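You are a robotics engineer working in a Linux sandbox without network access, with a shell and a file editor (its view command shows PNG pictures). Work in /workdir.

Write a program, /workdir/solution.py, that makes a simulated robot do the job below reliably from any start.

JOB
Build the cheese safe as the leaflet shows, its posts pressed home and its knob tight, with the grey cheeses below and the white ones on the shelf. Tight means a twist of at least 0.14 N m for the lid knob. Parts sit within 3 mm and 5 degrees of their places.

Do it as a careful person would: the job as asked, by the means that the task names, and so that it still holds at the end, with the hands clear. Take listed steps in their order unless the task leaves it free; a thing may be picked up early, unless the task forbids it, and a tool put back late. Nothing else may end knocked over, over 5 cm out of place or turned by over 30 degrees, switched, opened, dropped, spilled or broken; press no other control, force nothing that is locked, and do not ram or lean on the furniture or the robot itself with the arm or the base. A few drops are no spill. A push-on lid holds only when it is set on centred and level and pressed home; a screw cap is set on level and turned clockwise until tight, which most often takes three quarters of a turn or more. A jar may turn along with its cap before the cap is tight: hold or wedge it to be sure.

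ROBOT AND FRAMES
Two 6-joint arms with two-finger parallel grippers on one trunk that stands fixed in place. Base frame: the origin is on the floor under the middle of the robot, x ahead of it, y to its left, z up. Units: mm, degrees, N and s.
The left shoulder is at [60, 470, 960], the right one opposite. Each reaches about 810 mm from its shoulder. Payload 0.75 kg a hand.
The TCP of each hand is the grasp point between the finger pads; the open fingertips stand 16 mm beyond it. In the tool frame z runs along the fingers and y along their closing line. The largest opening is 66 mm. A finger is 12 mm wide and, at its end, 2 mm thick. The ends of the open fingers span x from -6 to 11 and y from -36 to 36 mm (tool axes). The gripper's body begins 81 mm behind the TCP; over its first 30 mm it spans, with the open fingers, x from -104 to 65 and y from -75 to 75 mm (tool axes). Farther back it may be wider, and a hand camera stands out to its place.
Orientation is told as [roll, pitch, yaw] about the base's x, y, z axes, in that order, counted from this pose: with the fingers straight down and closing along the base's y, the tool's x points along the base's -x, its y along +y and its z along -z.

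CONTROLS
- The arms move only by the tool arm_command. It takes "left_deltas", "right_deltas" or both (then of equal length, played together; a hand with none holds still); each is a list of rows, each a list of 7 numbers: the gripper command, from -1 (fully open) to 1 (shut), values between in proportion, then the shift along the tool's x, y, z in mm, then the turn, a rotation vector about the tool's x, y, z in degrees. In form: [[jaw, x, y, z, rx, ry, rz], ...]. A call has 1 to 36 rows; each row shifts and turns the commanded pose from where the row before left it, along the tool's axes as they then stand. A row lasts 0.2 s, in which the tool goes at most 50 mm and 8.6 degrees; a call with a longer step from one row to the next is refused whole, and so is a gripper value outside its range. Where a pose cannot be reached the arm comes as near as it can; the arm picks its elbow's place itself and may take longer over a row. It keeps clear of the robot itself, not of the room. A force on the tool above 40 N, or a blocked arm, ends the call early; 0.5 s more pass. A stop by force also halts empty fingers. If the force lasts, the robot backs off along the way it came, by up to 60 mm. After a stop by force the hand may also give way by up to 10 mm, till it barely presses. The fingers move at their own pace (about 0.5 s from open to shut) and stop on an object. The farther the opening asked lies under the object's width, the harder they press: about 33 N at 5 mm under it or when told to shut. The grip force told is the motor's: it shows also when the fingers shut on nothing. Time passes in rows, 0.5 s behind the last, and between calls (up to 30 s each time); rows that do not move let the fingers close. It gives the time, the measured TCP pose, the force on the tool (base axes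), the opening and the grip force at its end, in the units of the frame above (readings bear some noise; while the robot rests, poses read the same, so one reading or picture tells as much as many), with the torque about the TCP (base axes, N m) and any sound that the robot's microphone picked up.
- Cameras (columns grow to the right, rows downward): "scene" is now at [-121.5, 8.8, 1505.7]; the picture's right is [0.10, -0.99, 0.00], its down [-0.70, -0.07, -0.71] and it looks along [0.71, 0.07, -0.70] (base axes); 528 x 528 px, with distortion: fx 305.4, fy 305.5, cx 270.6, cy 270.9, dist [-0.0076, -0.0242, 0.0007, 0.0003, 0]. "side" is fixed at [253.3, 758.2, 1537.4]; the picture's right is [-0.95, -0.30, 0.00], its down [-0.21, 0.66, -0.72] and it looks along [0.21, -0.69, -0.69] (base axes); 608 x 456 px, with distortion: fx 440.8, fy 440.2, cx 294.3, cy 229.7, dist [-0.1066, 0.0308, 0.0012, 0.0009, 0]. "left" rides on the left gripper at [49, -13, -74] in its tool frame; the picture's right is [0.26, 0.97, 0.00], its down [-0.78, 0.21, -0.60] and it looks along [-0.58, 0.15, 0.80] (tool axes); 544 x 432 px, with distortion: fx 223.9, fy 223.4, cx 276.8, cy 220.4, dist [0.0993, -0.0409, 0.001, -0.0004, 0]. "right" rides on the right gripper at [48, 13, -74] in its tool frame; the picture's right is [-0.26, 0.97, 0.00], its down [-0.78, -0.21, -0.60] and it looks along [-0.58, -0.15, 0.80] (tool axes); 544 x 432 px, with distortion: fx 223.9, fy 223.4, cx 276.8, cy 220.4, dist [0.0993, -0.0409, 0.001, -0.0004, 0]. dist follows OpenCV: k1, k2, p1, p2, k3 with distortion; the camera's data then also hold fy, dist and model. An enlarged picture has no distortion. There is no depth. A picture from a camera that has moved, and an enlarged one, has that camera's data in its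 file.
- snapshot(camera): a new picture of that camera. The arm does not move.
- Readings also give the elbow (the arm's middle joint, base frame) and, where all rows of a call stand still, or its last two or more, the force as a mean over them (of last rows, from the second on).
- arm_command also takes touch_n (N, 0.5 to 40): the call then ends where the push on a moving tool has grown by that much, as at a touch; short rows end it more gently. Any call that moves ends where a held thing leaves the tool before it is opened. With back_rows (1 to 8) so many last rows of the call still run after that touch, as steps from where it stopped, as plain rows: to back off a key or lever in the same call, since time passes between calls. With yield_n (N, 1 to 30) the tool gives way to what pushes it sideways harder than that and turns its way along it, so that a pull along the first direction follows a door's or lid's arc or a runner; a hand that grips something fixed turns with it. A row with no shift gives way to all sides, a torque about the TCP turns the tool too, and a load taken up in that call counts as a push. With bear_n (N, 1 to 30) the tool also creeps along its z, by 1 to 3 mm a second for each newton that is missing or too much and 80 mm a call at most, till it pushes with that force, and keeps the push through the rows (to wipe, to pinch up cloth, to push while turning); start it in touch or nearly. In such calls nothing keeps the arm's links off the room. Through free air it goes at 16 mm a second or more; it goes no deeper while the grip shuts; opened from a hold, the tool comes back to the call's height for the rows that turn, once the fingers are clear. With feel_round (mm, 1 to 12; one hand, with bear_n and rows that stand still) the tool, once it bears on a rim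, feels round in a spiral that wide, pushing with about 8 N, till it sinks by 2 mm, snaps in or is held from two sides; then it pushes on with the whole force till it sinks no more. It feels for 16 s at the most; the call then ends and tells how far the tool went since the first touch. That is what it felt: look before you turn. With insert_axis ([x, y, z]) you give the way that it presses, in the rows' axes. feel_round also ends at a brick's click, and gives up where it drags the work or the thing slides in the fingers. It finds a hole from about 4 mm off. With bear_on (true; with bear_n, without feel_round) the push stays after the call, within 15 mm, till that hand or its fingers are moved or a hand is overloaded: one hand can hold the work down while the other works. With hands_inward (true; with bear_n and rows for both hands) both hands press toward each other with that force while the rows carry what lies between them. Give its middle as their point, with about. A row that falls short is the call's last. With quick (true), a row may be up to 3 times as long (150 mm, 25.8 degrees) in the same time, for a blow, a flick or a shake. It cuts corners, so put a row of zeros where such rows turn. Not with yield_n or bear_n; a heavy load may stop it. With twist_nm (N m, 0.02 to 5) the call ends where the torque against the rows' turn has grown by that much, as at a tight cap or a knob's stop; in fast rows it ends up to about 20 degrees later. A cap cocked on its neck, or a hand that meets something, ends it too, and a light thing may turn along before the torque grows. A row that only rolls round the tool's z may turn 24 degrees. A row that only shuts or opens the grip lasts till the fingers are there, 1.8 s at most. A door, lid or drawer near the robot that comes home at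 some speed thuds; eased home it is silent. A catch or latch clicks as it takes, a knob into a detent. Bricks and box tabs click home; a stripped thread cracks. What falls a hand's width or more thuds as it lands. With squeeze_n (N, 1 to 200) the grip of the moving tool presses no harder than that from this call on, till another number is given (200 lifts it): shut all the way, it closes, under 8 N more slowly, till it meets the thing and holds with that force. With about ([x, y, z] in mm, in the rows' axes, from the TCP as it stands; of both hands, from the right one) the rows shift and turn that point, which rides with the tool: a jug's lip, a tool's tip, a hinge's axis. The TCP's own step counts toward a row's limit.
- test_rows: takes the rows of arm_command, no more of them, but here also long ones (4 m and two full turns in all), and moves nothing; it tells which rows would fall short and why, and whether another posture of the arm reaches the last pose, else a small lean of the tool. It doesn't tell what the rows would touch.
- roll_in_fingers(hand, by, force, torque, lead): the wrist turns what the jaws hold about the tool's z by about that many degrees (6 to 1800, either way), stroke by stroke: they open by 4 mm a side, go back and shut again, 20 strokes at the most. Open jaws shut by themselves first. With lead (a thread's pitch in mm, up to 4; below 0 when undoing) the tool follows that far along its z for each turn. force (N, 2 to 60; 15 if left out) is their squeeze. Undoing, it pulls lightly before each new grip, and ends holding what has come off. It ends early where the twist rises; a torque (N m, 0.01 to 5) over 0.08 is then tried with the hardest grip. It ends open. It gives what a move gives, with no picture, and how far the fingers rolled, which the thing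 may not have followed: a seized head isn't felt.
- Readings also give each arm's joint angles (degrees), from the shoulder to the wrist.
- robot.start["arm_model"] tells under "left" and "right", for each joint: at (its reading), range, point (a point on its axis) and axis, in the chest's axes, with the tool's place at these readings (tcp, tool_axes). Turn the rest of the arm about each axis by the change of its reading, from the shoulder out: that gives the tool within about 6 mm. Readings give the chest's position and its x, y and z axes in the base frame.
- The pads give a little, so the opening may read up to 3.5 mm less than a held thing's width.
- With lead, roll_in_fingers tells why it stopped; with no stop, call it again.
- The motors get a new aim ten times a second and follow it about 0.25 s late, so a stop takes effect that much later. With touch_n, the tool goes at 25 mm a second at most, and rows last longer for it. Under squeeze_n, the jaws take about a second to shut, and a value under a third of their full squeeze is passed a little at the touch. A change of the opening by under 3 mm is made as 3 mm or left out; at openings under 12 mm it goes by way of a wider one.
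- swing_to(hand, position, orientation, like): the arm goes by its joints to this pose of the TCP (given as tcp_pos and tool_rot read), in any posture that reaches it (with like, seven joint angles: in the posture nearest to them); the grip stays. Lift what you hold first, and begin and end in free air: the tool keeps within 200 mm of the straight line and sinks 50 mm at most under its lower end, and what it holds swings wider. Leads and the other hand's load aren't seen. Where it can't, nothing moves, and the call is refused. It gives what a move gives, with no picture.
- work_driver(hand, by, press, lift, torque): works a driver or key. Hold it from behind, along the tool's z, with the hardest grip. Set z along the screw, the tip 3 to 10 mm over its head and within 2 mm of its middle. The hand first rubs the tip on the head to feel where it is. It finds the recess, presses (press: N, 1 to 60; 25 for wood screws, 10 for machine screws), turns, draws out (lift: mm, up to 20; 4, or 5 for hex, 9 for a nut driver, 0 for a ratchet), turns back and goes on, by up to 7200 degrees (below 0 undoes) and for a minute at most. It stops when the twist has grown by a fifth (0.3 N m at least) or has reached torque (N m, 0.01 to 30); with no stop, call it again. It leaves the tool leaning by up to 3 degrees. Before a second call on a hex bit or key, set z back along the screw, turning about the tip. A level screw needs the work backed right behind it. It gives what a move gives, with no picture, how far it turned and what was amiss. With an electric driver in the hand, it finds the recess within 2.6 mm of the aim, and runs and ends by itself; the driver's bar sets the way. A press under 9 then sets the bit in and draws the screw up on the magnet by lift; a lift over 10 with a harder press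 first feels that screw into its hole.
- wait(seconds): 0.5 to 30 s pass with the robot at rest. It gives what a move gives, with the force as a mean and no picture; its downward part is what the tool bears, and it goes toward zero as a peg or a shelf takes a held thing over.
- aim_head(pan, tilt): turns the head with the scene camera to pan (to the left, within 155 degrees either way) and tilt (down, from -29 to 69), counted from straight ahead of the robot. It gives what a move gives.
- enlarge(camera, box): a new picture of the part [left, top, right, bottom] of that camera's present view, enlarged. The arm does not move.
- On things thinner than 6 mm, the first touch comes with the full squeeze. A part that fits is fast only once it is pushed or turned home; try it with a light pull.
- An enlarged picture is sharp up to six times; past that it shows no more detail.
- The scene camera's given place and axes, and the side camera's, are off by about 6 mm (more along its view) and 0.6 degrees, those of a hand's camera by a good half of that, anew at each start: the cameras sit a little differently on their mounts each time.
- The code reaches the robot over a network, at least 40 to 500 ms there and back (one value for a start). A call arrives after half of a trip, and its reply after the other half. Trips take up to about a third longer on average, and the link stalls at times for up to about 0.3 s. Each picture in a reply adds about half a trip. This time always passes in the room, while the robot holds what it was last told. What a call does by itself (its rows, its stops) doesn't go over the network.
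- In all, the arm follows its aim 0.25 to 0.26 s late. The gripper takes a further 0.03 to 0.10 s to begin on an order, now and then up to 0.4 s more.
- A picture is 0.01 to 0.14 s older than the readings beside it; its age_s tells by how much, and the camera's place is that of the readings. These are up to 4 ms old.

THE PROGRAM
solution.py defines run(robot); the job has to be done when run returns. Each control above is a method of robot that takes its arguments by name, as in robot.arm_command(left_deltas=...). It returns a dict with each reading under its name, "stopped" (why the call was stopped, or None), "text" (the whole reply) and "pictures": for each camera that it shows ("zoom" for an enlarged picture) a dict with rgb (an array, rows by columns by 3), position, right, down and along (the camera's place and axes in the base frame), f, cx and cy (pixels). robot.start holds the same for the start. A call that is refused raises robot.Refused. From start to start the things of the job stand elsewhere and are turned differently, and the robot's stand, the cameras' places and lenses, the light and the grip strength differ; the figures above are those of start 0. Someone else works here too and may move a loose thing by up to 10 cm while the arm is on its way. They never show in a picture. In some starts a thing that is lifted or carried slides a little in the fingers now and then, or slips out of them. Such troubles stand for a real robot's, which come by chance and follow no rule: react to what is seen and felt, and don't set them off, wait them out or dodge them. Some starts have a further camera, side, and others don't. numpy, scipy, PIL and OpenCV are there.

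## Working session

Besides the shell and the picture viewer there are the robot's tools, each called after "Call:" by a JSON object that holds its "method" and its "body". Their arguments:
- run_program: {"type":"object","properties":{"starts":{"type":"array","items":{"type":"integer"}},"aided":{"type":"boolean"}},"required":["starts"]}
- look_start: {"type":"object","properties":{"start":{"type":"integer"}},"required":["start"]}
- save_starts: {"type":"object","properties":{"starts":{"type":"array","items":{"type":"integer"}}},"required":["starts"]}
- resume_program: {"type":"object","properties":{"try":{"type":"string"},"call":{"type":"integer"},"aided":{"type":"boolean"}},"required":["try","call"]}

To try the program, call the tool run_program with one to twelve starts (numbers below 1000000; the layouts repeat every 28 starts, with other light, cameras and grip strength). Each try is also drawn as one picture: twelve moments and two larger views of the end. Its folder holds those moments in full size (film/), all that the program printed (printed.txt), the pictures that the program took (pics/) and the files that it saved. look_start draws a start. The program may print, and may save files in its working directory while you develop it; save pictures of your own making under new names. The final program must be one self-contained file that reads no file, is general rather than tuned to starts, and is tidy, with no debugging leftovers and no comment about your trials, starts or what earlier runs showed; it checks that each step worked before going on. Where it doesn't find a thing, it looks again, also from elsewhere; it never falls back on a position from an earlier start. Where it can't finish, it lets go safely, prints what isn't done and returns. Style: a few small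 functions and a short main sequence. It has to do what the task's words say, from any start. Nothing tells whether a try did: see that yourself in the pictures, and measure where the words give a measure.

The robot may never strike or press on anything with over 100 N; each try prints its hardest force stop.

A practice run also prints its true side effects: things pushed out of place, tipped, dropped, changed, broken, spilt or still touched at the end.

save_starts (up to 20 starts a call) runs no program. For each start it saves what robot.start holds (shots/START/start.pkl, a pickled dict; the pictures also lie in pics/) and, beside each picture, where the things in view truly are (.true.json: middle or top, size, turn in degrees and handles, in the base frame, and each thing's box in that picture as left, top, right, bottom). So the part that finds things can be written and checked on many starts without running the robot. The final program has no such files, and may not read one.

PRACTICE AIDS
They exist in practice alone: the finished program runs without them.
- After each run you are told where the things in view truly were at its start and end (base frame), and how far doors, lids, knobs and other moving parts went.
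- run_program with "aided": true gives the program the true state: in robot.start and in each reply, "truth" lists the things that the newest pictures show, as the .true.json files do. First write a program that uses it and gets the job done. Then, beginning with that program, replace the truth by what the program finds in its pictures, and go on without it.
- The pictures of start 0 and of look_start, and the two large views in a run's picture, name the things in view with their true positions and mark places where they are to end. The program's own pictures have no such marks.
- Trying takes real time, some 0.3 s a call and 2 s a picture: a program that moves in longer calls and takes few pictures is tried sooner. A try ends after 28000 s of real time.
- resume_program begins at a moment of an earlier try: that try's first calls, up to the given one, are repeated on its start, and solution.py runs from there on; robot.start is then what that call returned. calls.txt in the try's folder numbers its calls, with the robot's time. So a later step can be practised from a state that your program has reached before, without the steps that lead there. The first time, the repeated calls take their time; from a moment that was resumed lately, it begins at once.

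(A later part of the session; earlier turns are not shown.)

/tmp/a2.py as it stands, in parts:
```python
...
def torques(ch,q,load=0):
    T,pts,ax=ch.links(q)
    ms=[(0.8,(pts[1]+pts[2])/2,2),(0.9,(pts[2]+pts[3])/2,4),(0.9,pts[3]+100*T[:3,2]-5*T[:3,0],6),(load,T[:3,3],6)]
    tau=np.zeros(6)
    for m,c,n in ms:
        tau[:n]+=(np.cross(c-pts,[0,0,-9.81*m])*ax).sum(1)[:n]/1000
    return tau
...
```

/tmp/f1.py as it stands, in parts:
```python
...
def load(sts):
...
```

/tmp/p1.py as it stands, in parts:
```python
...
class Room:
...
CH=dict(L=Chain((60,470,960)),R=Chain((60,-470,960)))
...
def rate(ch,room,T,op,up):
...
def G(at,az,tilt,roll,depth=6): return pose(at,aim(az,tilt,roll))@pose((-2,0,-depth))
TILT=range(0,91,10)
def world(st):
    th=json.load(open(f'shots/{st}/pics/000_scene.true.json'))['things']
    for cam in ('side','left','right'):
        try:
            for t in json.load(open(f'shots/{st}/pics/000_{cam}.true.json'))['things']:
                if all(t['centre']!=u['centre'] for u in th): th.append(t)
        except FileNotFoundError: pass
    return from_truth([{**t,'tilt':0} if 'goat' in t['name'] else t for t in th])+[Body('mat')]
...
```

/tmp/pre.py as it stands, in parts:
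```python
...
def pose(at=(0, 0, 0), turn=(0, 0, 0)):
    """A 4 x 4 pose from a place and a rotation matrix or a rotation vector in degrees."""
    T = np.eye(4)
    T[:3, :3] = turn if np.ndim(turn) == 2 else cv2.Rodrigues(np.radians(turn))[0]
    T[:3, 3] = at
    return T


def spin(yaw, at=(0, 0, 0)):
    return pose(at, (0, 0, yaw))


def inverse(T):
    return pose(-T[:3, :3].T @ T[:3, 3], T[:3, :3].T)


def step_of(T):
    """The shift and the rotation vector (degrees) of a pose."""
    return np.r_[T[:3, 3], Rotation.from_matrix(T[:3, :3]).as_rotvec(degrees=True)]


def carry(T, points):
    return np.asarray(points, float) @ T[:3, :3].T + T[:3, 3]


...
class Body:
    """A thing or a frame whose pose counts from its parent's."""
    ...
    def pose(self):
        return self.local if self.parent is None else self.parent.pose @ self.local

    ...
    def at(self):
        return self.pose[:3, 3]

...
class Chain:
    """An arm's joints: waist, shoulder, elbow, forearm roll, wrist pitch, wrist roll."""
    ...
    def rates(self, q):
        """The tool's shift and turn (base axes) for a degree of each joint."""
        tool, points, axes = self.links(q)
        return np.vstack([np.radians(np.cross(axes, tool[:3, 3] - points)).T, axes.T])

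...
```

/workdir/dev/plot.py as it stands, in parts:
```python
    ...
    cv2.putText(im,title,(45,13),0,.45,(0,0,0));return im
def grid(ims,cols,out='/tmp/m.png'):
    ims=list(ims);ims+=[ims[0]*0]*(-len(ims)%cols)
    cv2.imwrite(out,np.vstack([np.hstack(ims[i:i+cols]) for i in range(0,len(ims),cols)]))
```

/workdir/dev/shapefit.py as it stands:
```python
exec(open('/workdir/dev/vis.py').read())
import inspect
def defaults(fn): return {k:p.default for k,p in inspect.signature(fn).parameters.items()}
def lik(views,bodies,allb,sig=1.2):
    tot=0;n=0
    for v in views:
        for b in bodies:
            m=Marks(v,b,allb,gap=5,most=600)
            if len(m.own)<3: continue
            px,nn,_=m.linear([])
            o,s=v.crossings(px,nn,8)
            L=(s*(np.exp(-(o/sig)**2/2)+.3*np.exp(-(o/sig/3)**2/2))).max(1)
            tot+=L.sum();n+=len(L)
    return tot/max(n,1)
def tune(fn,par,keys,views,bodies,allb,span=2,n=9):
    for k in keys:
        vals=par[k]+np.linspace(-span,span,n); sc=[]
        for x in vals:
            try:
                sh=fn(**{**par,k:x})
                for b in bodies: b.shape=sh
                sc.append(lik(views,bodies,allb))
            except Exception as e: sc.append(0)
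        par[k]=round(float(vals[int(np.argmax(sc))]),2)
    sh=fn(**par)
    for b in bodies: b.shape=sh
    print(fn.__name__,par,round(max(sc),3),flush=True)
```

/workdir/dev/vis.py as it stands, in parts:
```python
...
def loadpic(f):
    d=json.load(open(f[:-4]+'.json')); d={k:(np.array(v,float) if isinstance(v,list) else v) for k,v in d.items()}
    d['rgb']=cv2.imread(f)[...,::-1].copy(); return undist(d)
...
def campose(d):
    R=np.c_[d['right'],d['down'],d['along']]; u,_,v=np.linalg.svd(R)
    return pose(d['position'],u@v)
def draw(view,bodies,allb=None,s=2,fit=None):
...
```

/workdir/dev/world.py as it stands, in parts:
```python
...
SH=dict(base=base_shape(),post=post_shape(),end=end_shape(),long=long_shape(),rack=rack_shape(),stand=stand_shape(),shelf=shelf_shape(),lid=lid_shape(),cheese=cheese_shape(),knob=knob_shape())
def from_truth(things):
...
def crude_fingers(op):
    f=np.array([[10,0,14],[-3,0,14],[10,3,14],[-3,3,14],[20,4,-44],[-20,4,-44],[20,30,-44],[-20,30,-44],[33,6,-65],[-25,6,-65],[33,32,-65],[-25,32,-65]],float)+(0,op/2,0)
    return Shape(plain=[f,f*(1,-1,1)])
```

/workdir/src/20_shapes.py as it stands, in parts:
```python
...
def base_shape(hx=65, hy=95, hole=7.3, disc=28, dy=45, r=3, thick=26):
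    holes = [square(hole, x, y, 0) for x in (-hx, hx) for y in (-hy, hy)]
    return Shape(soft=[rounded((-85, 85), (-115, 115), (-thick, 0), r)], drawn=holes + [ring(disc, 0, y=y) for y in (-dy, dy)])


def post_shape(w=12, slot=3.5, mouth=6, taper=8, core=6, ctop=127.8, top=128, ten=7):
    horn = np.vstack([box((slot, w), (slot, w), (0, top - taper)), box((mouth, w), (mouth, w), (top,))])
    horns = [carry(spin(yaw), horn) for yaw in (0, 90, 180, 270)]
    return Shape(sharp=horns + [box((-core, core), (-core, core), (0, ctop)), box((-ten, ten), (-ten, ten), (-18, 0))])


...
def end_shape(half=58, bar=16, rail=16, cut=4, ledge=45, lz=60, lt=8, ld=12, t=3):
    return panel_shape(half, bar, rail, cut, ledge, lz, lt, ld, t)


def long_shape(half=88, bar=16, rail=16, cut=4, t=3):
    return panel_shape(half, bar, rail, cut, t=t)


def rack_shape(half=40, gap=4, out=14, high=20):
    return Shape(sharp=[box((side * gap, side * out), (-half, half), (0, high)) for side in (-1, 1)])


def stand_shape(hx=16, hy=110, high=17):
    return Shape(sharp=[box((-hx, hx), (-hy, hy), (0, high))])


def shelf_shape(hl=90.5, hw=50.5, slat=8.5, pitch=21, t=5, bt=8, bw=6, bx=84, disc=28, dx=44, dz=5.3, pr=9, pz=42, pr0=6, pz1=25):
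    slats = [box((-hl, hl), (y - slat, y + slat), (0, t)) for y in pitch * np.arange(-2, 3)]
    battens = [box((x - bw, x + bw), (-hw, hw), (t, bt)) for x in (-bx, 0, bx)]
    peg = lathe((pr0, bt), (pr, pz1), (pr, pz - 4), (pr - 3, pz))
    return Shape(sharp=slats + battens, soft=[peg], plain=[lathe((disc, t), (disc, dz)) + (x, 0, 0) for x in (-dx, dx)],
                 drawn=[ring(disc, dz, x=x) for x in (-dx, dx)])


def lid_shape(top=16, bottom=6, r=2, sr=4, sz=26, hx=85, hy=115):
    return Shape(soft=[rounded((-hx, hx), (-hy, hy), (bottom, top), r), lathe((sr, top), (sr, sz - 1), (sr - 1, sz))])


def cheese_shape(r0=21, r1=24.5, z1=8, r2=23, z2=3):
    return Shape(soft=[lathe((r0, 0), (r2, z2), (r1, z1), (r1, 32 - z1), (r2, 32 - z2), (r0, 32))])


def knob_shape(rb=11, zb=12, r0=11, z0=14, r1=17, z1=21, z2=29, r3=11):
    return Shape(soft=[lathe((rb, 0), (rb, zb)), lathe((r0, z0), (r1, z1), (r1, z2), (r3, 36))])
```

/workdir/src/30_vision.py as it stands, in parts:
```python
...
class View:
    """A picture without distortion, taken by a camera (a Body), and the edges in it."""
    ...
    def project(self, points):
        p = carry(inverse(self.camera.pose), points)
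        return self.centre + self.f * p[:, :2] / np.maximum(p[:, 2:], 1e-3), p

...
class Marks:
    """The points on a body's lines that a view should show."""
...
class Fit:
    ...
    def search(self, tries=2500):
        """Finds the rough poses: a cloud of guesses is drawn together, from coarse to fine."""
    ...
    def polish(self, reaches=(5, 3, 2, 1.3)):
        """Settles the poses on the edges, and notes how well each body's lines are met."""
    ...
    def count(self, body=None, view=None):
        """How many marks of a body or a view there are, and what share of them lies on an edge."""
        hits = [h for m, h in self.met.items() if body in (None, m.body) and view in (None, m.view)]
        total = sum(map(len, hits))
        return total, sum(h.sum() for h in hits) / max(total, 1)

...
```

```bash
cd /workdir && cat > /tmp/p2.py <<'EOF'
__name__='x'
exec(open('/tmp/p1.py').read())
def place_cost(B,body,target,grips,op,up,sym,arms='LR'):
    old=body.local;body.local=target;room=Room(B);body.local=old;out={}
    for a in arms:
        rs=[(r['cost'],tag,y) for tag,Gr in grips for y in sym if (r:=rate(CH[a],room,target@spin(y)@Gr,op,up))]
        out[a]=min(rs)[0] if rs else 999
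    return out
def fmt(c): return '/'.join('%3s'%('-' if v>99 else '%.0f'%v if v>9.5 else '%.1f'%v) for v in c.values())
def study2(st,shift):
    B=world(st);by=lambda n:sorted([b for b in B if b.name==n],key=lambda b:-b.at[1]);base=by('base')[0];line='y0 %4d %-16s'%(base.at[1],shift)
    base.local=pose((*shift[:2],0))@base.local@spin(shift[2]);W=base.pose
    for b,(x,y) in zip(by('post'),((65,95),(65,-95),(-65,95),(-65,-95))): b.local=W@pose((x,y,0))
    cg=[((t,r),G((0,0,20),0,t,r,9)) for t in range(12,70,8) for r in (0,180)]
    def pair(kind,z):
        a,b=by(kind);res=[]
        a.local=W@pose((0,-45,z));b.local=W@pose((0,45,z))
        for c in (a,b): res.append(fmt(place_cost(B,c,c.local,cg,62,30,range(-180,180,10))))
        return ' '.join(res)
    line+=' grey '+pair('grey',0)+' end'
    for b,s in zip(by('end'),(1,-1)):
        T=W@spin(90*s,(0,95*s,0));line+=' '+fmt(place_cost(B,b,T,[((t,r,y,az),G((0,y,121),az,t,r,10)) for t in TILT for r in (0,180) for y in (-40,-20,0,20,40) for az in (90,-90)],24,135,[0]));b.local=T
    b=by('shelf')[0];T=W@spin(90,(0,0,64));line+=' shelf '+fmt(place_cost(B,b,T,[((t,r),G((0,0,34),0,t,r,9)) for t in range(20,80,10) for r in (0,180)],36,70,range(0,360,10)));b.local=T
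    line+=' white '+pair('white',69)+' long'
    for b,x in zip(by('long'),(65,-65)):
        T=W@pose((x,0,0));line+=' '+fmt(place_cost(B,b,T,[((t,r,y),G((0,y,121),90,t,r,10)) for t in TILT for r in (0,180) for y in (-70,-50,-25,0,25,50)],24,135,[0,180]));b.local=T
    print(line,flush=True)
for st in map(int,sys.argv[1:]):
    for sh in ((0,0,0),(-45,0,0),(-35,30,0),(-35,-30,0),(-30,0,-15),(-30,0,15),(-20,0,-25),(-20,0,25)): study2(st,sh)
EOF
(OMP_NUM_THREADS=1 python3 /tmp/p2.py 22 6 2 > /tmp/o1 & OMP_NUM_THREADS=1 python3 /tmp/p2.py 0 1 > /tmp/o2; wait); echo "costs L/R; cheeses: right disc, left disc; ends: left,right; long: far,near"; cat /tmp/o1 /tmp/o2
```

```text
costs L/R; cheeses: right disc, left disc; ends: left,right; long: far,near
y0  -70 (0, 0, 0)        grey   -/5.5   -/0.5 end 3.0/3.4   -/0.3 shelf   -/0.3 white   -/ 14   -/0.9 long   -/  -  12/0.4
y0  -70 (-45, 0, 0)      grey  15/2.2   -/0.5 end 1.5/3.2   -/0.2 shelf 2.3/0.3 white 6.4/1.0   -/0.5 long   -/ 37 1.0/0.2
y0  -70 (-35, 30, 0)     grey 3.4/6.5   -/0.5 end 0.7/4.0   -/0.3 shelf 1.4/0.3 white 5.8/4.1   -/0.6 long   -/  - 0.7/0.3
y0  -70 (-35, -30, 0)    grey   -/1.5   -/0.5 end 3.1/3.0   -/0.2 shelf   -/0.3 white   -/0.9   -/0.5 long   -/ 37 3.3/0.2
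y0  -70 (-30, 0, -15)    grey  19/6.2   -/0.5 end 1.1/  -   -/0.3 shelf 1.1/0.3 white   -/0.9   -/0.5 long   -/0.9   -/0.3
y0  -70 (-30, 0, 15)     grey   -/1.5   -/0.5 end 3.2/1.6   -/0.3 shelf 6.1/0.3 white   -/7.3   -/0.6 long   -/  - 0.8/0.4
y0  -70 (-20, 0, -25)    grey  54/6.3   -/0.5 end 1.6/  - 4.2/0.3 shelf 1.0/0.3 white   -/0.9   -/0.5 long   -/0.6   -/0.3
y0  -70 (-20, 0, 25)     grey   -/1.4   -/0.5 end   -/0.7   -/0.3 shelf 6.6/0.3 white   -/5.0   -/1.1 long  44/  - 1.0/1.5
y0  -20 (0, 0, 0)        grey 4.2/  -   -/1.8 end 0.8/  -   -/0.5 shelf 1.4/0.6 white 6.0/  -   -/3.1 long   -/  - 1.2/0.6
y0  -20 (-45, 0, 0)      grey 1.2/6.9   -/0.5 end 0.5/6.5   -/0.3 shelf 0.6/0.3 white 3.1/4.5  79/0.8 long   -/  - 0.5/0.3
y0  -20 (-35, 30, 0)     grey 0.7/  -  56/1.2 end 0.3/  -   -/0.5 shelf 0.4/0.6 white 1.8/ 93  15/3.1 long   -/  - 0.4/0.5
y0  -20 (-35, -30, 0)    grey 4.5/3.7   -/0.5 end 0.8/3.5   -/0.3 shelf 2.1/0.3 white 5.9/3.8   -/0.6 long   -/  - 0.8/0.3
y0  -20 (-30, 0, -15)    grey 2.6/ 23  54/0.6 end 0.6/  - 3.6/0.4 shelf 0.6/0.4 white 3.8/3.8   -/1.1 long   -/2.0 1.6/0.3
y0  -20 (-30, 0, 15)     grey 2.6/3.5   -/0.7 end 1.0/3.1   -/0.3 shelf 1.4/0.3 white 3.6/  -  35/1.8 long  35/  - 0.5/0.8
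y0  -20 (-20, 0, -25)    grey 2.9/  -  53/0.6 end 0.7/  - 3.1/0.8 shelf 0.7/0.4 white 6.3/3.7   -/3.0 long   -/0.9   -/0.3
y0  -20 (-20, 0, 25)     grey 2.3/3.0   -/1.2 end 3.1/2.8   -/0.4 shelf 1.1/0.3 white 5.9/  -  37/3.2 long 1.7/  - 0.5/ 44
y0   30 (0, 0, 0)        grey 1.0/  -  60/ 11 end 0.4/  -  23/1.0 shelf 0.5/2.2 white 3.0/  -   -/6.5 long   -/  - 0.6/1.4
y0   30 (-45, 0, 0)      grey 0.5/  - 6.5/2.8 end 0.3/  - 4.7/0.6 shelf 0.3/0.9 white 0.6/  - 3.9/3.2 long   -/  - 0.3/0.6
y0   30 (-35, 30, 0)     grey 0.5/  - 3.1/ 10 end 0.3/  - 3.3/1.2 shelf 0.3/2.2 white 0.5/  - 2.7/6.3 long   -/  - 0.3/1.0
y0   30 (-35, -30, 0)    grey 0.8/  -   -/0.8 end 0.4/  -   -/0.4 shelf 0.5/0.5 white 2.9/ 68  68/2.9 long   -/  - 0.5/0.5
y0   30 (-30, 0, -15)    grey 0.6/  - 3.1/5.8 end 0.3/  - 3.0/1.7 shelf 0.3/1.8 white 1.5/  -   -/5.7 long   -/ 46 0.7/0.6
y0   30 (-30, 0, 15)     grey 0.6/ 57 7.7/2.9 end 0.3/4.2   -/0.6 shelf 0.4/0.8 white 0.8/  - 3.7/5.8 long 1.7/  - 0.3/2.0
y0   30 (-20, 0, -25)    grey 0.8/  - 2.9/ 11 end 0.4/  - 1.8/3.3 shelf 0.3/2.3 white 3.1/  -   -/6.2 long   -/2.0 5.1/0.6
y0   30 (-20, 0, 25)     grey 0.6/ 54  81/3.0 end 0.7/3.2   -/0.7 shelf 0.4/0.7 white 1.3/  - 3.6/7.4 long 0.8/  - 0.3/  -
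y0   80 (0, 0, 0)        grey 0.5/  - 3.6/  - end 0.3/  - 3.3/3.1 shelf 0.3/  - white 0.7/  - 6.6/  - long   -/  - 0.3/ 37
y0   80 (-45, 0, 0)      grey 0.5/  - 1.7/ 56 end 0.2/  - 3.1/2.0 shelf 0.3/2.8 white 0.5/  - 0.9/8.5 long  22/  - 0.2/1.4
y0   80 (-35, 30, 0)     grey 0.5/  - 1.2/  - end 0.2/  - 2.8/3.1 shelf 0.2/  - white 0.5/  - 0.8/  - long  13/  - 0.2/9.3
y0   80 (-35, -30, 0)    grey 0.5/  - 3.7/4.5 end 0.3/  - 3.5/0.8 shelf 0.3/2.1 white 0.6/  - 3.8/5.9 long   -/  - 0.3/0.8
y0   80 (-30, 0, -15)    grey 0.5/  - 1.4/  - end 0.3/  - 1.0/3.4 shelf 0.3/6.7 white 0.5/  - 3.2/  - long   -/  - 0.4/1.1
y0   80 (-30, 0, 15)     grey 0.5/  - 6.2/ 54 end 0.2/  -   -/1.6 shelf 0.3/1.3 white 0.5/  - 0.8/  - long 0.8/  - 0.3/  -
y0   80 (-20, 0, -25)    grey 0.5/  - 0.9/  - end 0.3/  - 0.7/  - shelf 0.3/7.6 white 0.8/  - 3.0/  - long   -/  - 1.2/1.5
y0   80 (-20, 0, 25)     grey 0.5/  - 6.2/ 54 end 0.3/5.0   -/1.8 shelf 0.3/1.0 white 0.5/  - 0.8/  - long 0.6/  - 0.3/  -
y0  130 (0, 0, 0)        grey 0.5/  - 1.6/  - end 0.3/  - 2.9/3.8 shelf 0.3/  - white 0.5/  - 1.4/  - long   -/  - 0.3/  -
y0  130 (-45, 0, 0)      grey 0.4/  - 0.6/  - end 0.2/  - 0.9/3.2 shelf 0.2/  - white 0.4/  - 0.6/  - long 1.6/  - 0.2/ 37
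y0  130 (-35, 30, 0)     grey 0.4/  - 0.5/  - end 0.2/  - 0.7/5.4 shelf 0.2/  - white 0.4/  - 0.5/  - long 1.7/  - 0.2/  -
y0  130 (-35, -30, 0)    grey 0.5/  - 1.5/  - end 0.2/  - 3.0/3.1 shelf 0.3/  - white 0.5/  - 0.9/  - long  37/  - 0.2/3.3
y0  130 (-30, 0, -15)    grey 0.4/  - 0.5/  - end 0.3/  - 0.5/  - shelf 0.2/  - white 0.5/  - 0.7/  - long   -/  - 0.3/7.7
y0  130 (-30, 0, 15)     grey 0.4/  - 1.1/  - end 0.2/  - 3.4/3.1 shelf 0.3/  - white 0.5/  - 0.7/  - long 0.6/  - 0.2/  -
y0  130 (-20, 0, -25)    grey 0.4/  - 0.5/  - end 0.3/  - 0.3/  - shelf 0.3/  - white 0.5/  - 0.7/  - long   -/  - 0.6/ 36
y0  130 (-20, 0, 25)     grey 0.5/  - 1.8/  - end 0.2/  -   -/3.1 shelf 0.3/  - white 0.5/  - 0.7/  - long 0.4/  - 0.2/  -
```

```bash
cd /workdir && cp /tmp/p1.py dev/feas.py
cat > /tmp/t1.py <<'EOF'
exec(open('dev/world.py').read())
th=json.load(open('shots/0/pics/000_scene.true.json'))['things']
B=from_truth(th);by=lambda *n:[b for b in B if b.name in n]
groups=[range(6,14),range(16,21),range(24,27),range(31,34),range(37,41)]
views=[];cams=[]
for gi,g in enumerate(groups):
    P=[loadpic('runs/006_start0/pics/%03d_zoom.png'%i) for i in g]
    T=campose(P[0]);root=Body('root',None,T);vs=[View(p,Body('c',None,inverse(T)@campose(p),root)) for p in P]
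    occ=[]
    if gi:
        M=pose((48.6,-12.74,-74.5+6.6),(-31.17,-23.99,72.42));occ=[Body('f',crude_fingers(66),inverse(M),root)]
    cams.append((root,vs,occ));views+=vs
good=by('base','post','long','shelf','stand')
for root,vs,occ in cams:
    f=Fit(vs,good,{root:[8,8,10,1.5,1.5,1.5]},B+occ).search().polish();print(f.count(),f.shift)
def settle():
    for root,vs,occ in cams: Fit(vs,good,{root:[8,8,10,1.5,1.5,1.5]},B+occ).polish((2,1.3,1))
    for b in by('end','long','grey','white','knob','lid','shelf'):
        Fit(views[:8] if b.name=='lid' else views,[b],{b:[1,1,.2,.2,1.5 if b.name in('end','long') else .2,1]},B).polish((3,2,1.3))
pickle.dump(0,open('/tmp/x','wb'))
jobs=dict(a=[(base_shape,'base',['hx','hy','hole','disc','dy','r','thick']),(post_shape,'post',['w','slot','mouth','taper','core','ctop']),(rack_shape,'rack',['half','gap','out','high']),(stand_shape,'stand',['hx','hy','high']),(lid_shape,'lid',['top','bottom','r','sr']),(knob_shape,'knob',['rb','zb','r0','z0','z1','z2','r3'])],
 b=[(end_shape,'end',['bar','rail','cut','ledge','lz','lt','ld','t']),(long_shape,'long',['bar','rail','cut','t']),(shelf_shape,'shelf',['hl','hw','slat','pitch','t','bt','bw','bx','disc','dx','pr','pr0','pz1']),(cheese_shape,'cheese',['r0','r1','z1','r2','z2'])])[sys.argv[1]]
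pars={n:defaults(fn) for fn,n,_ in jobs}
for span in (3,1):
    settle()
    for fn,n,keys in jobs:
        bs=by(n) if n!='cheese' else by('grey','white')
        vs=views[:8] if n=='lid' else views
        vs=[v for v in vs if any(len(Marks(v,b,B).own)>10 for b in bs)]
        tune(fn,pars[n],keys,vs,bs,B,span=span*(1.5 if n=='end' else 1),n=7)
for b in by('end','long'): print(b.name,step_of(b.pose))
EOF
(OMP_NUM_THREADS=1 timeout 550 python3 /tmp/t1.py a > /tmp/o1 2>&1 & OMP_NUM_THREADS=1 timeout 550 python3 /tmp/t1.py b > /tmp/o2 2>&1; wait); cat /tmp/o1; tail -n +6 /tmp/o2
```

```text
(3835, np.float64(0.8578878748370273)) [ -1.95  -1.22 -12.86   0.14  -0.05  -0.18]
(1039, np.float64(0.9027911453320501)) [-0.65 -3.98  5.77  0.53  0.54 -0.18]
(448, np.float64(0.7790178571428571)) [-0.3  -2.59  7.59  0.8   0.22 -0.73]
(1044, np.float64(0.8917624521072797)) [ 0.05 -7.66  7.1  -1.44  0.44 -0.32]
(1658, np.float64(0.9571773220747889)) [-2.81 -5.28  4.5   0.73  0.65 -0.28]
base_shape {'hx': 65.0, 'hy': 95.0, 'hole': 7.3, 'disc': 28.0, 'dy': 45.0, 'r': 3.0, 'thick': 25.0} 0.987
post_shape {'w': 12.0, 'slot': 3.5, 'mouth': 6.0, 'taper': 6.0, 'core': 6.0, 'ctop': 127.8, 'top': 128, 'ten': 7} 1.103
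rack_shape {'half': 40.0, 'gap': 1.0, 'out': 11.0, 'high': 21.0} 0.83
stand_shape {'hx': 16.0, 'hy': 110.0, 'high': 15.0} 1.181
lid_shape {'top': 16.0, 'bottom': 6.0, 'r': 2.0, 'sr': 3.0, 'sz': 26, 'hx': 85, 'hy': 115} 1.263
knob_shape {'rb': 9.0, 'zb': 10.0, 'r0': 12.0, 'z0': 14.0, 'r1': 17, 'z1': 20.0, 'z2': 30.0, 'r3': 12.0} 1.039
base_shape {'hx': 65.0, 'hy': 95.0, 'hole': 7.3, 'disc': 28.0, 'dy': 45.0, 'r': 3.0, 'thick': 24.67} 1.007
post_shape {'w': 12.0, 'slot': 3.5, 'mouth': 6.0, 'taper': 5.67, 'core': 6.0, 'ctop': 127.8, 'top': 128, 'ten': 7} 1.108
rack_shape {'half': 40.0, 'gap': 0.0, 'out': 11.0, 'high': 20.67} 0.916
stand_shape {'hx': 16.0, 'hy': 110.0, 'high': 15.0} 1.196
lid_shape {'top': 16.0, 'bottom': 6.0, 'r': 2.0, 'sr': 3.0, 'sz': 26, 'hx': 85, 'hy': 115} 1.274
knob_shape {'rb': 9.0, 'zb': 11.0, 'r0': 12.33, 'z0': 14.33, 'r1': 17, 'z1': 19.67, 'z2': 29.67, 'r3': 12.0} 1.066
end [602.97 300.29 783.7    0.14  -1.93  -0.15]
long [665.55 330.23 783.93   0.05  -0.25  -0.18]
end [ 602.06 -140.42  783.93   -0.27   -1.69   -0.24]
long [ 665.55 -170.07  783.92   -0.05   -0.51    0.04]
end_shape {'half': 58, 'bar': 17.5, 'rail': 20.5, 'cut': 2.5, 'ledge': 40.5, 'lz': 60.0, 'lt': 12.5, 'ld': 12.0, 't': 3.0} 0.705
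long_shape {'half': 88, 'bar': 17.0, 'rail': 17.0, 'cut': 3.0, 't': 3.0} 0.997
shelf_shape {'hl': 90.5, 'hw': 50.5, 'slat': 8.5, 'pitch': 21.0, 't': 4.0, 'bt': 7.0, 'bw': 6.0, 'bx': 84.0, 'disc': 28.0, 'dx': 45.0, 'dz': 5.3, 'pr': 9.0, 'pz': 42, 'pr0': 6.0, 'pz1': 25.0} 0.825
cheese_shape {'r0': 20.0, 'r1': 24.5, 'z1': 11.0, 'r2': 23.0, 'z2': 3.0} 0.877
end_shape {'half': 58, 'bar': 17.0, 'rail': 21.0, 'cut': 3.5, 'ledge': 39.0, 'lz': 60.0, 'lt': 13.0, 'ld': 12.0, 't': 3.0} 0.746
long_shape {'half': 88, 'bar': 16.67, 'rail': 16.67, 'cut': 3.33, 't': 3.0} 1.009
shelf_shape {'hl': 90.5, 'hw': 50.5, 'slat': 8.17, 'pitch': 21.0, 't': 4.0, 'bt': 7.0, 'bw': 6.0, 'bx': 83.67, 'disc': 28.0, 'dx': 45.0, 'dz': 5.3, 'pr': 9.0, 'pz': 42, 'pr0': 6.67, 'pz1': 25.0} 0.979
cheese_shape {'r0': 20.33, 'r1': 24.5, 'z1': 12.0, 'r2': 23.0, 'z2': 3.0} 0.95
end [603.15 300.1  783.44   0.04  -1.9   -0.16]
long [665.56 330.16 783.84   0.08  -0.24  -0.09]
end [ 602.65 -140.43  784.05   -0.37   -2.01   -0.55]
long [ 665.52 -169.92  783.88   -0.12   -0.35   -0.08]
```

```bash
cd /workdir && cat > /tmp/t2.py <<'EOF'
exec(open('dev/world.py').read())
SH.update(end=end_shape(bar=17,rail=17,cut=3,ledge=44,lz=64,lt=6),long=long_shape(bar=17,rail=17,cut=3),rack=rack_shape(40,4,11,21),stand=stand_shape(high=15),post=post_shape(taper=6),base=base_shape(thick=25),
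 shelf=shelf_shape(slat=8.2,t=4,bt=7,dx=45,dz=4.6,pr0=6.5),cheese=cheese_shape(20.3,24.5,12,23,3),knob=knob_shape(9,11,12.3,14.3,17,19.7,29.7,12),lid=lid_shape(sr=3))
s=open('/tmp/t1.py').read();exec(s[s.index('th=json'):s.index('pickle.dump(0')].replace('print(f.count(),f.shift)','0'))
for b in by('end'): b.local=pose((602.7,b.at[1],784),(0,-1.9,0))
settle()
def crop(v,b,h,s=3):
    c=v.project(carry(b.pose,[(0,0,h)]))[0][0];im=draw(v,[b],B,s=s);x,y=np.clip(c*s-260,0,v.size*s-520).astype(int);return im[y:y+520,x:x+520]
E=sorted(by('end'),key=lambda b:-b.at[1])
ims=[crop(views[2],E[0],64,2),crop(views[3],E[1],64,2),crop(views[8],E[0],64,2),crop(views[7],by('knob')[0],18,5),crop(views[4],by('shelf')[0],18,4),crop(views[6],by('lid')[0],18,6)]
cv2.imwrite('/tmp/m.png',np.vstack([np.hstack(ims[:3]),np.hstack(ims[3:])]))
EOF
python3 /tmp/t2.py
```

```text
(no output)
```

View /tmp/m.png

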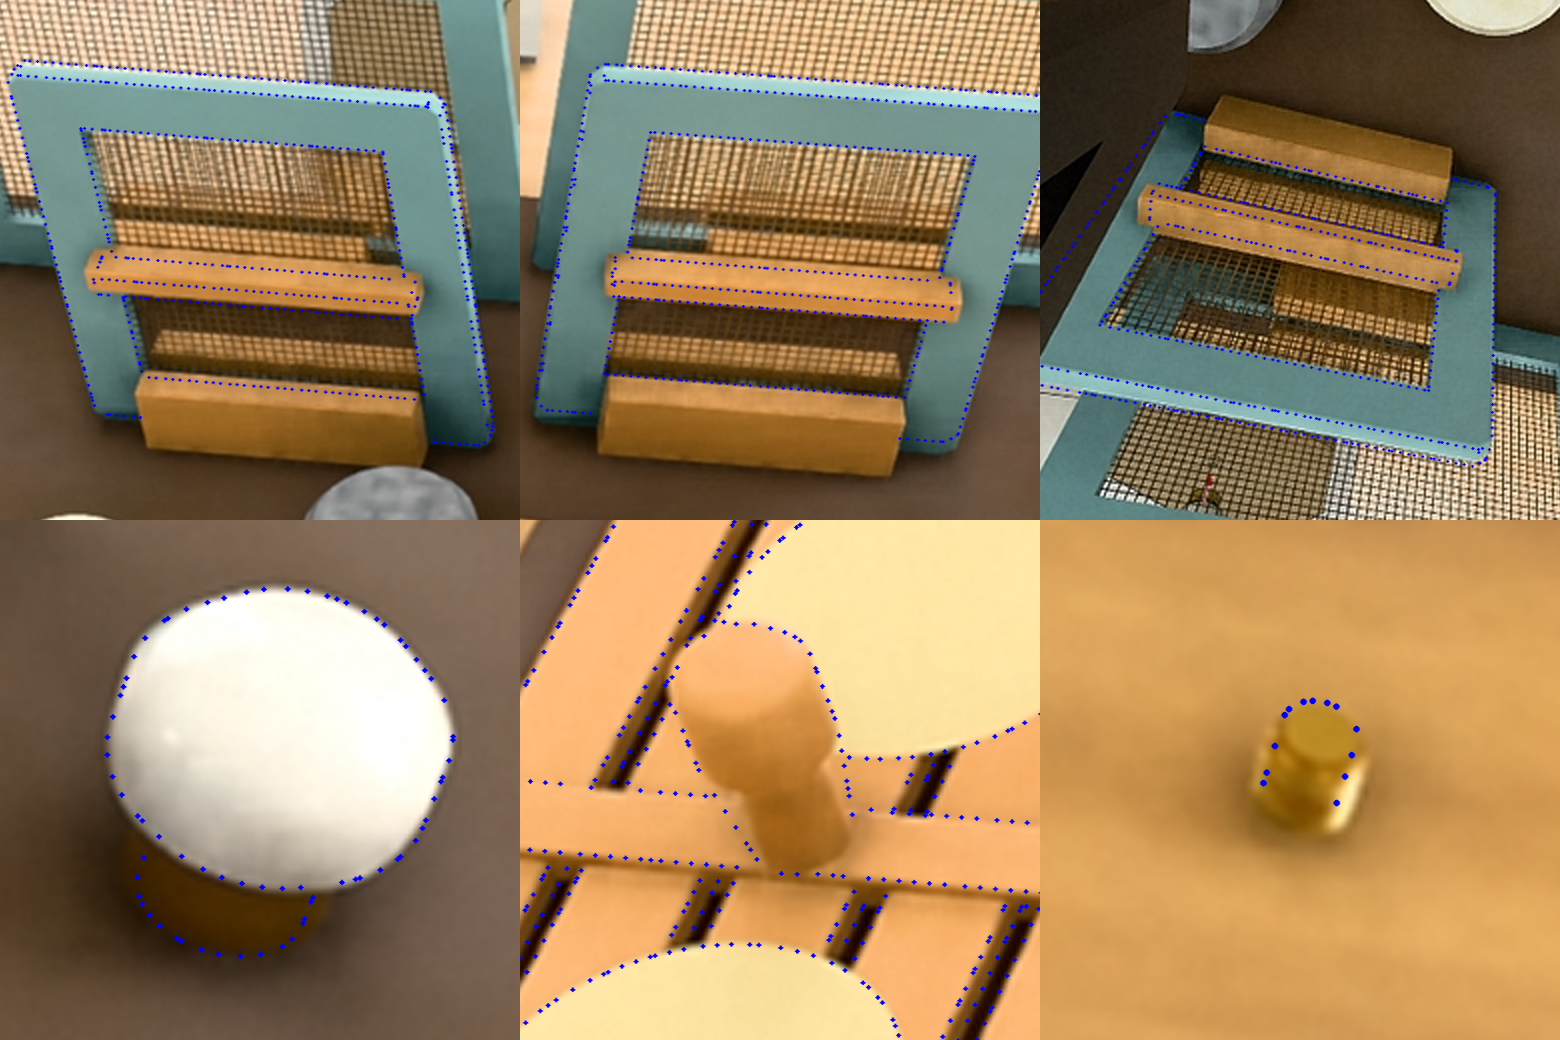

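```bash
cd /workdir && cat > /tmp/b2.py <<'EOF'
__name__='x'
exec(open('/tmp/a2.py').read())
L=pickle.load(open('runs/010_start1/log.pkl','rb'))
ks=[i for i,l in enumerate(L) if l['tag']=='swing']
for k in (ks[0],ks[1],ks[3],ks[4]):
  S=L[k:k+62];ch=Chain((60,470 if L[k]['side']=='left' else -470,960))
  tau=np.array([np.r_[np.array(l['F'])/1000*180/np.pi,l['M']]@ch.rates(l['q']) for l in S]);lag=np.array([l['qr']-l['qc'] for l in S])
  fit=[np.polyfit(lag[:,j],tau[:,j],1) for j in range(6)]
  print('deg/Nm',np.array([1/f[0] for f in fit]),'zero at',np.array([-f[1]/f[0] for f in fit]),'sd',np.array([np.std(np.polyval(f,lag[:,j])-tau[:,j]) for j,f in enumerate(fit)]),'grav',torques(ch,S[0]['q']))
for i in (5,6,8,15,16,17): 
    f=glob.glob('runs/006_start0/pics/%03d_*.json'%i);d=json.load(open([x for x in f if 'true' not in x][0]));print(i,{k:d[k] for k in ('position','along','f','cx','cy')})
print({k:v for k,v in pickle.load(open('shots/0/start.pkl','rb'))['arm_model']['left'].items()} if 1 else 0)
EOF
python3 /tmp/b2.py | cut -c1-1200
```

```text
deg/Nm [10.53  1.45  1.71  3.75  2.61 14.25] zero at [ 0.31  0.87  0.25  0.06  0.28 -0.03] sd [0.21 0.25 0.3  0.11 0.13 0.02] grav [ 0.    5.67  4.12  0.04  0.15 -0.  ]
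deg/Nm [   4.85    1.25    0.98    2.7     2.43 -270.99] zero at [-0.44  1.25  0.54  0.14  0.14  1.16] sd [0.34 0.36 0.4  0.13 0.23 0.03] grav [0.   9.2  4.48 0.49 0.29 0.  ]
deg/Nm [ 3.74  1.62  1.28  4.    3.36 12.96] zero at [-0.01  0.86  0.24  0.1   0.23 -0.05] sd [0.2  0.28 0.34 0.12 0.17 0.03] grav [ 0.    5.65  4.14  0.04  0.17 -0.  ]
deg/Nm [ 2.5   1.23  1.46  2.72  2.45 96.4 ] zero at [ 0.1   1.12  0.54  0.18 -0.08  0.14] sd [0.32 0.38 0.37 0.11 0.22 0.04] grav [0.   9.2  4.49 0.48 0.29 0.  ]
5 {'position': [-122.8, 9.0, 1503.5], 'along': [0.6916, 0.0736, -0.7185], 'f': 305.4, 'cx': 270.6, 'cy': 270.9}
6 {'position': [-122.8, 9.0, 1503.5], 'along': [0.6916, 0.0736, -0.7185], 'f': 1830.5, 'cx': 261.1, 'cy': 306.1}
8 {'position': [-122.8, 9.0, 1503.5], 'along': [0.6916, 0.0736, -0.7185], 'f': 1824.6, 'cx': 661.2, 'cy': 456.4}
15 {'position': [427.2, 316.8, 1072.9], 'along': [0.5675, 0.1477, -0.81], 'f': 223.9, 'cx': 276.8, 'cy': 220.4}
16 {'position': [427.2, 316.8, 1072.9], 'along': [0.5675, 0.1476, -0.81], 'f': 460.6, 'cx': 363.4, 'cy': 221.3}
17 {'position': [427.2, 316.9, 1072.9], 'along': [0.5676, 0.1476, -0.8099], 'f': 467.3, 'cx': 86.3, 'cy': 376.7}
{'at': [59.76, 9.33, 0.01, 72.02, 0.01, 99.83, 59.5], 'range': [[-175.0, 175.0], [-104.0, 70.0], [0.0, 0.0], [2.0, 178.0], [-175.0, 175.0], [-105.0, 126.0], [-175.0, 175.0]], 'point': [[60.0, 470.0, -48.0], [60.0, 470.0, 0.0], [60.0, 470.0, 0.0], [114.1, 377.2, 286.4], [213.7, 206.4, 316.5], [263.4, 121.0, 331.5], [262.3, 122.8, 226.8]], 'axis': [[0.0, 0.0, -1.0], [0.8639, 0.5036, 0.0], [0.0, 0.0, 0.0], [0.8639, 0.5036, 0.0], [-0.4979, 0.8541, -0.1504], [0.864, 0.5036, -0.0001], [0.0104, -0.0177, 0.9998]], 'slides': [False, False, False, False, False, False, False], 'tcp': [261.4, 124.5, 131.8], 'tool_axes': [[-0.9999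, 0.0037, 0.0097], [0.0039, 0.9998, 0.0177], [-0.0096, 0.0177, -0.9998]]}
```

```bash
cd /workdir; ls; ls src dev runs; wc -l src/*.py dev/*.py
```

```text
dev
mont.py
pics
runs
shots
solution.py
src
start0
dev:
ex.py
feas.py
geo.py
plot.py
shapefit.py
vis.py
world.py

runs:
003_start0
004_start0
005_start0
006_start0
007_start0
008_start0
008_start1
008_start2
008_start22
008_start3
008_start6
009_start0
009_start1
010_start1
011_start0

src:
00_head.py
10_geometry.py
20_shapes.py
30_vision.py
40_arm.py
   10 src/00_head.py
  167 src/10_geometry.py
   61 src/20_shapes.py
  186 src/30_vision.py
   55 src/40_arm.py
   34 dev/ex.py
   98 dev/feas.py
   15 dev/geo.py
   17 dev/plot.py
   27 dev/shapefit.py
   27 dev/vis.py
   23 dev/world.py
  720 total
```

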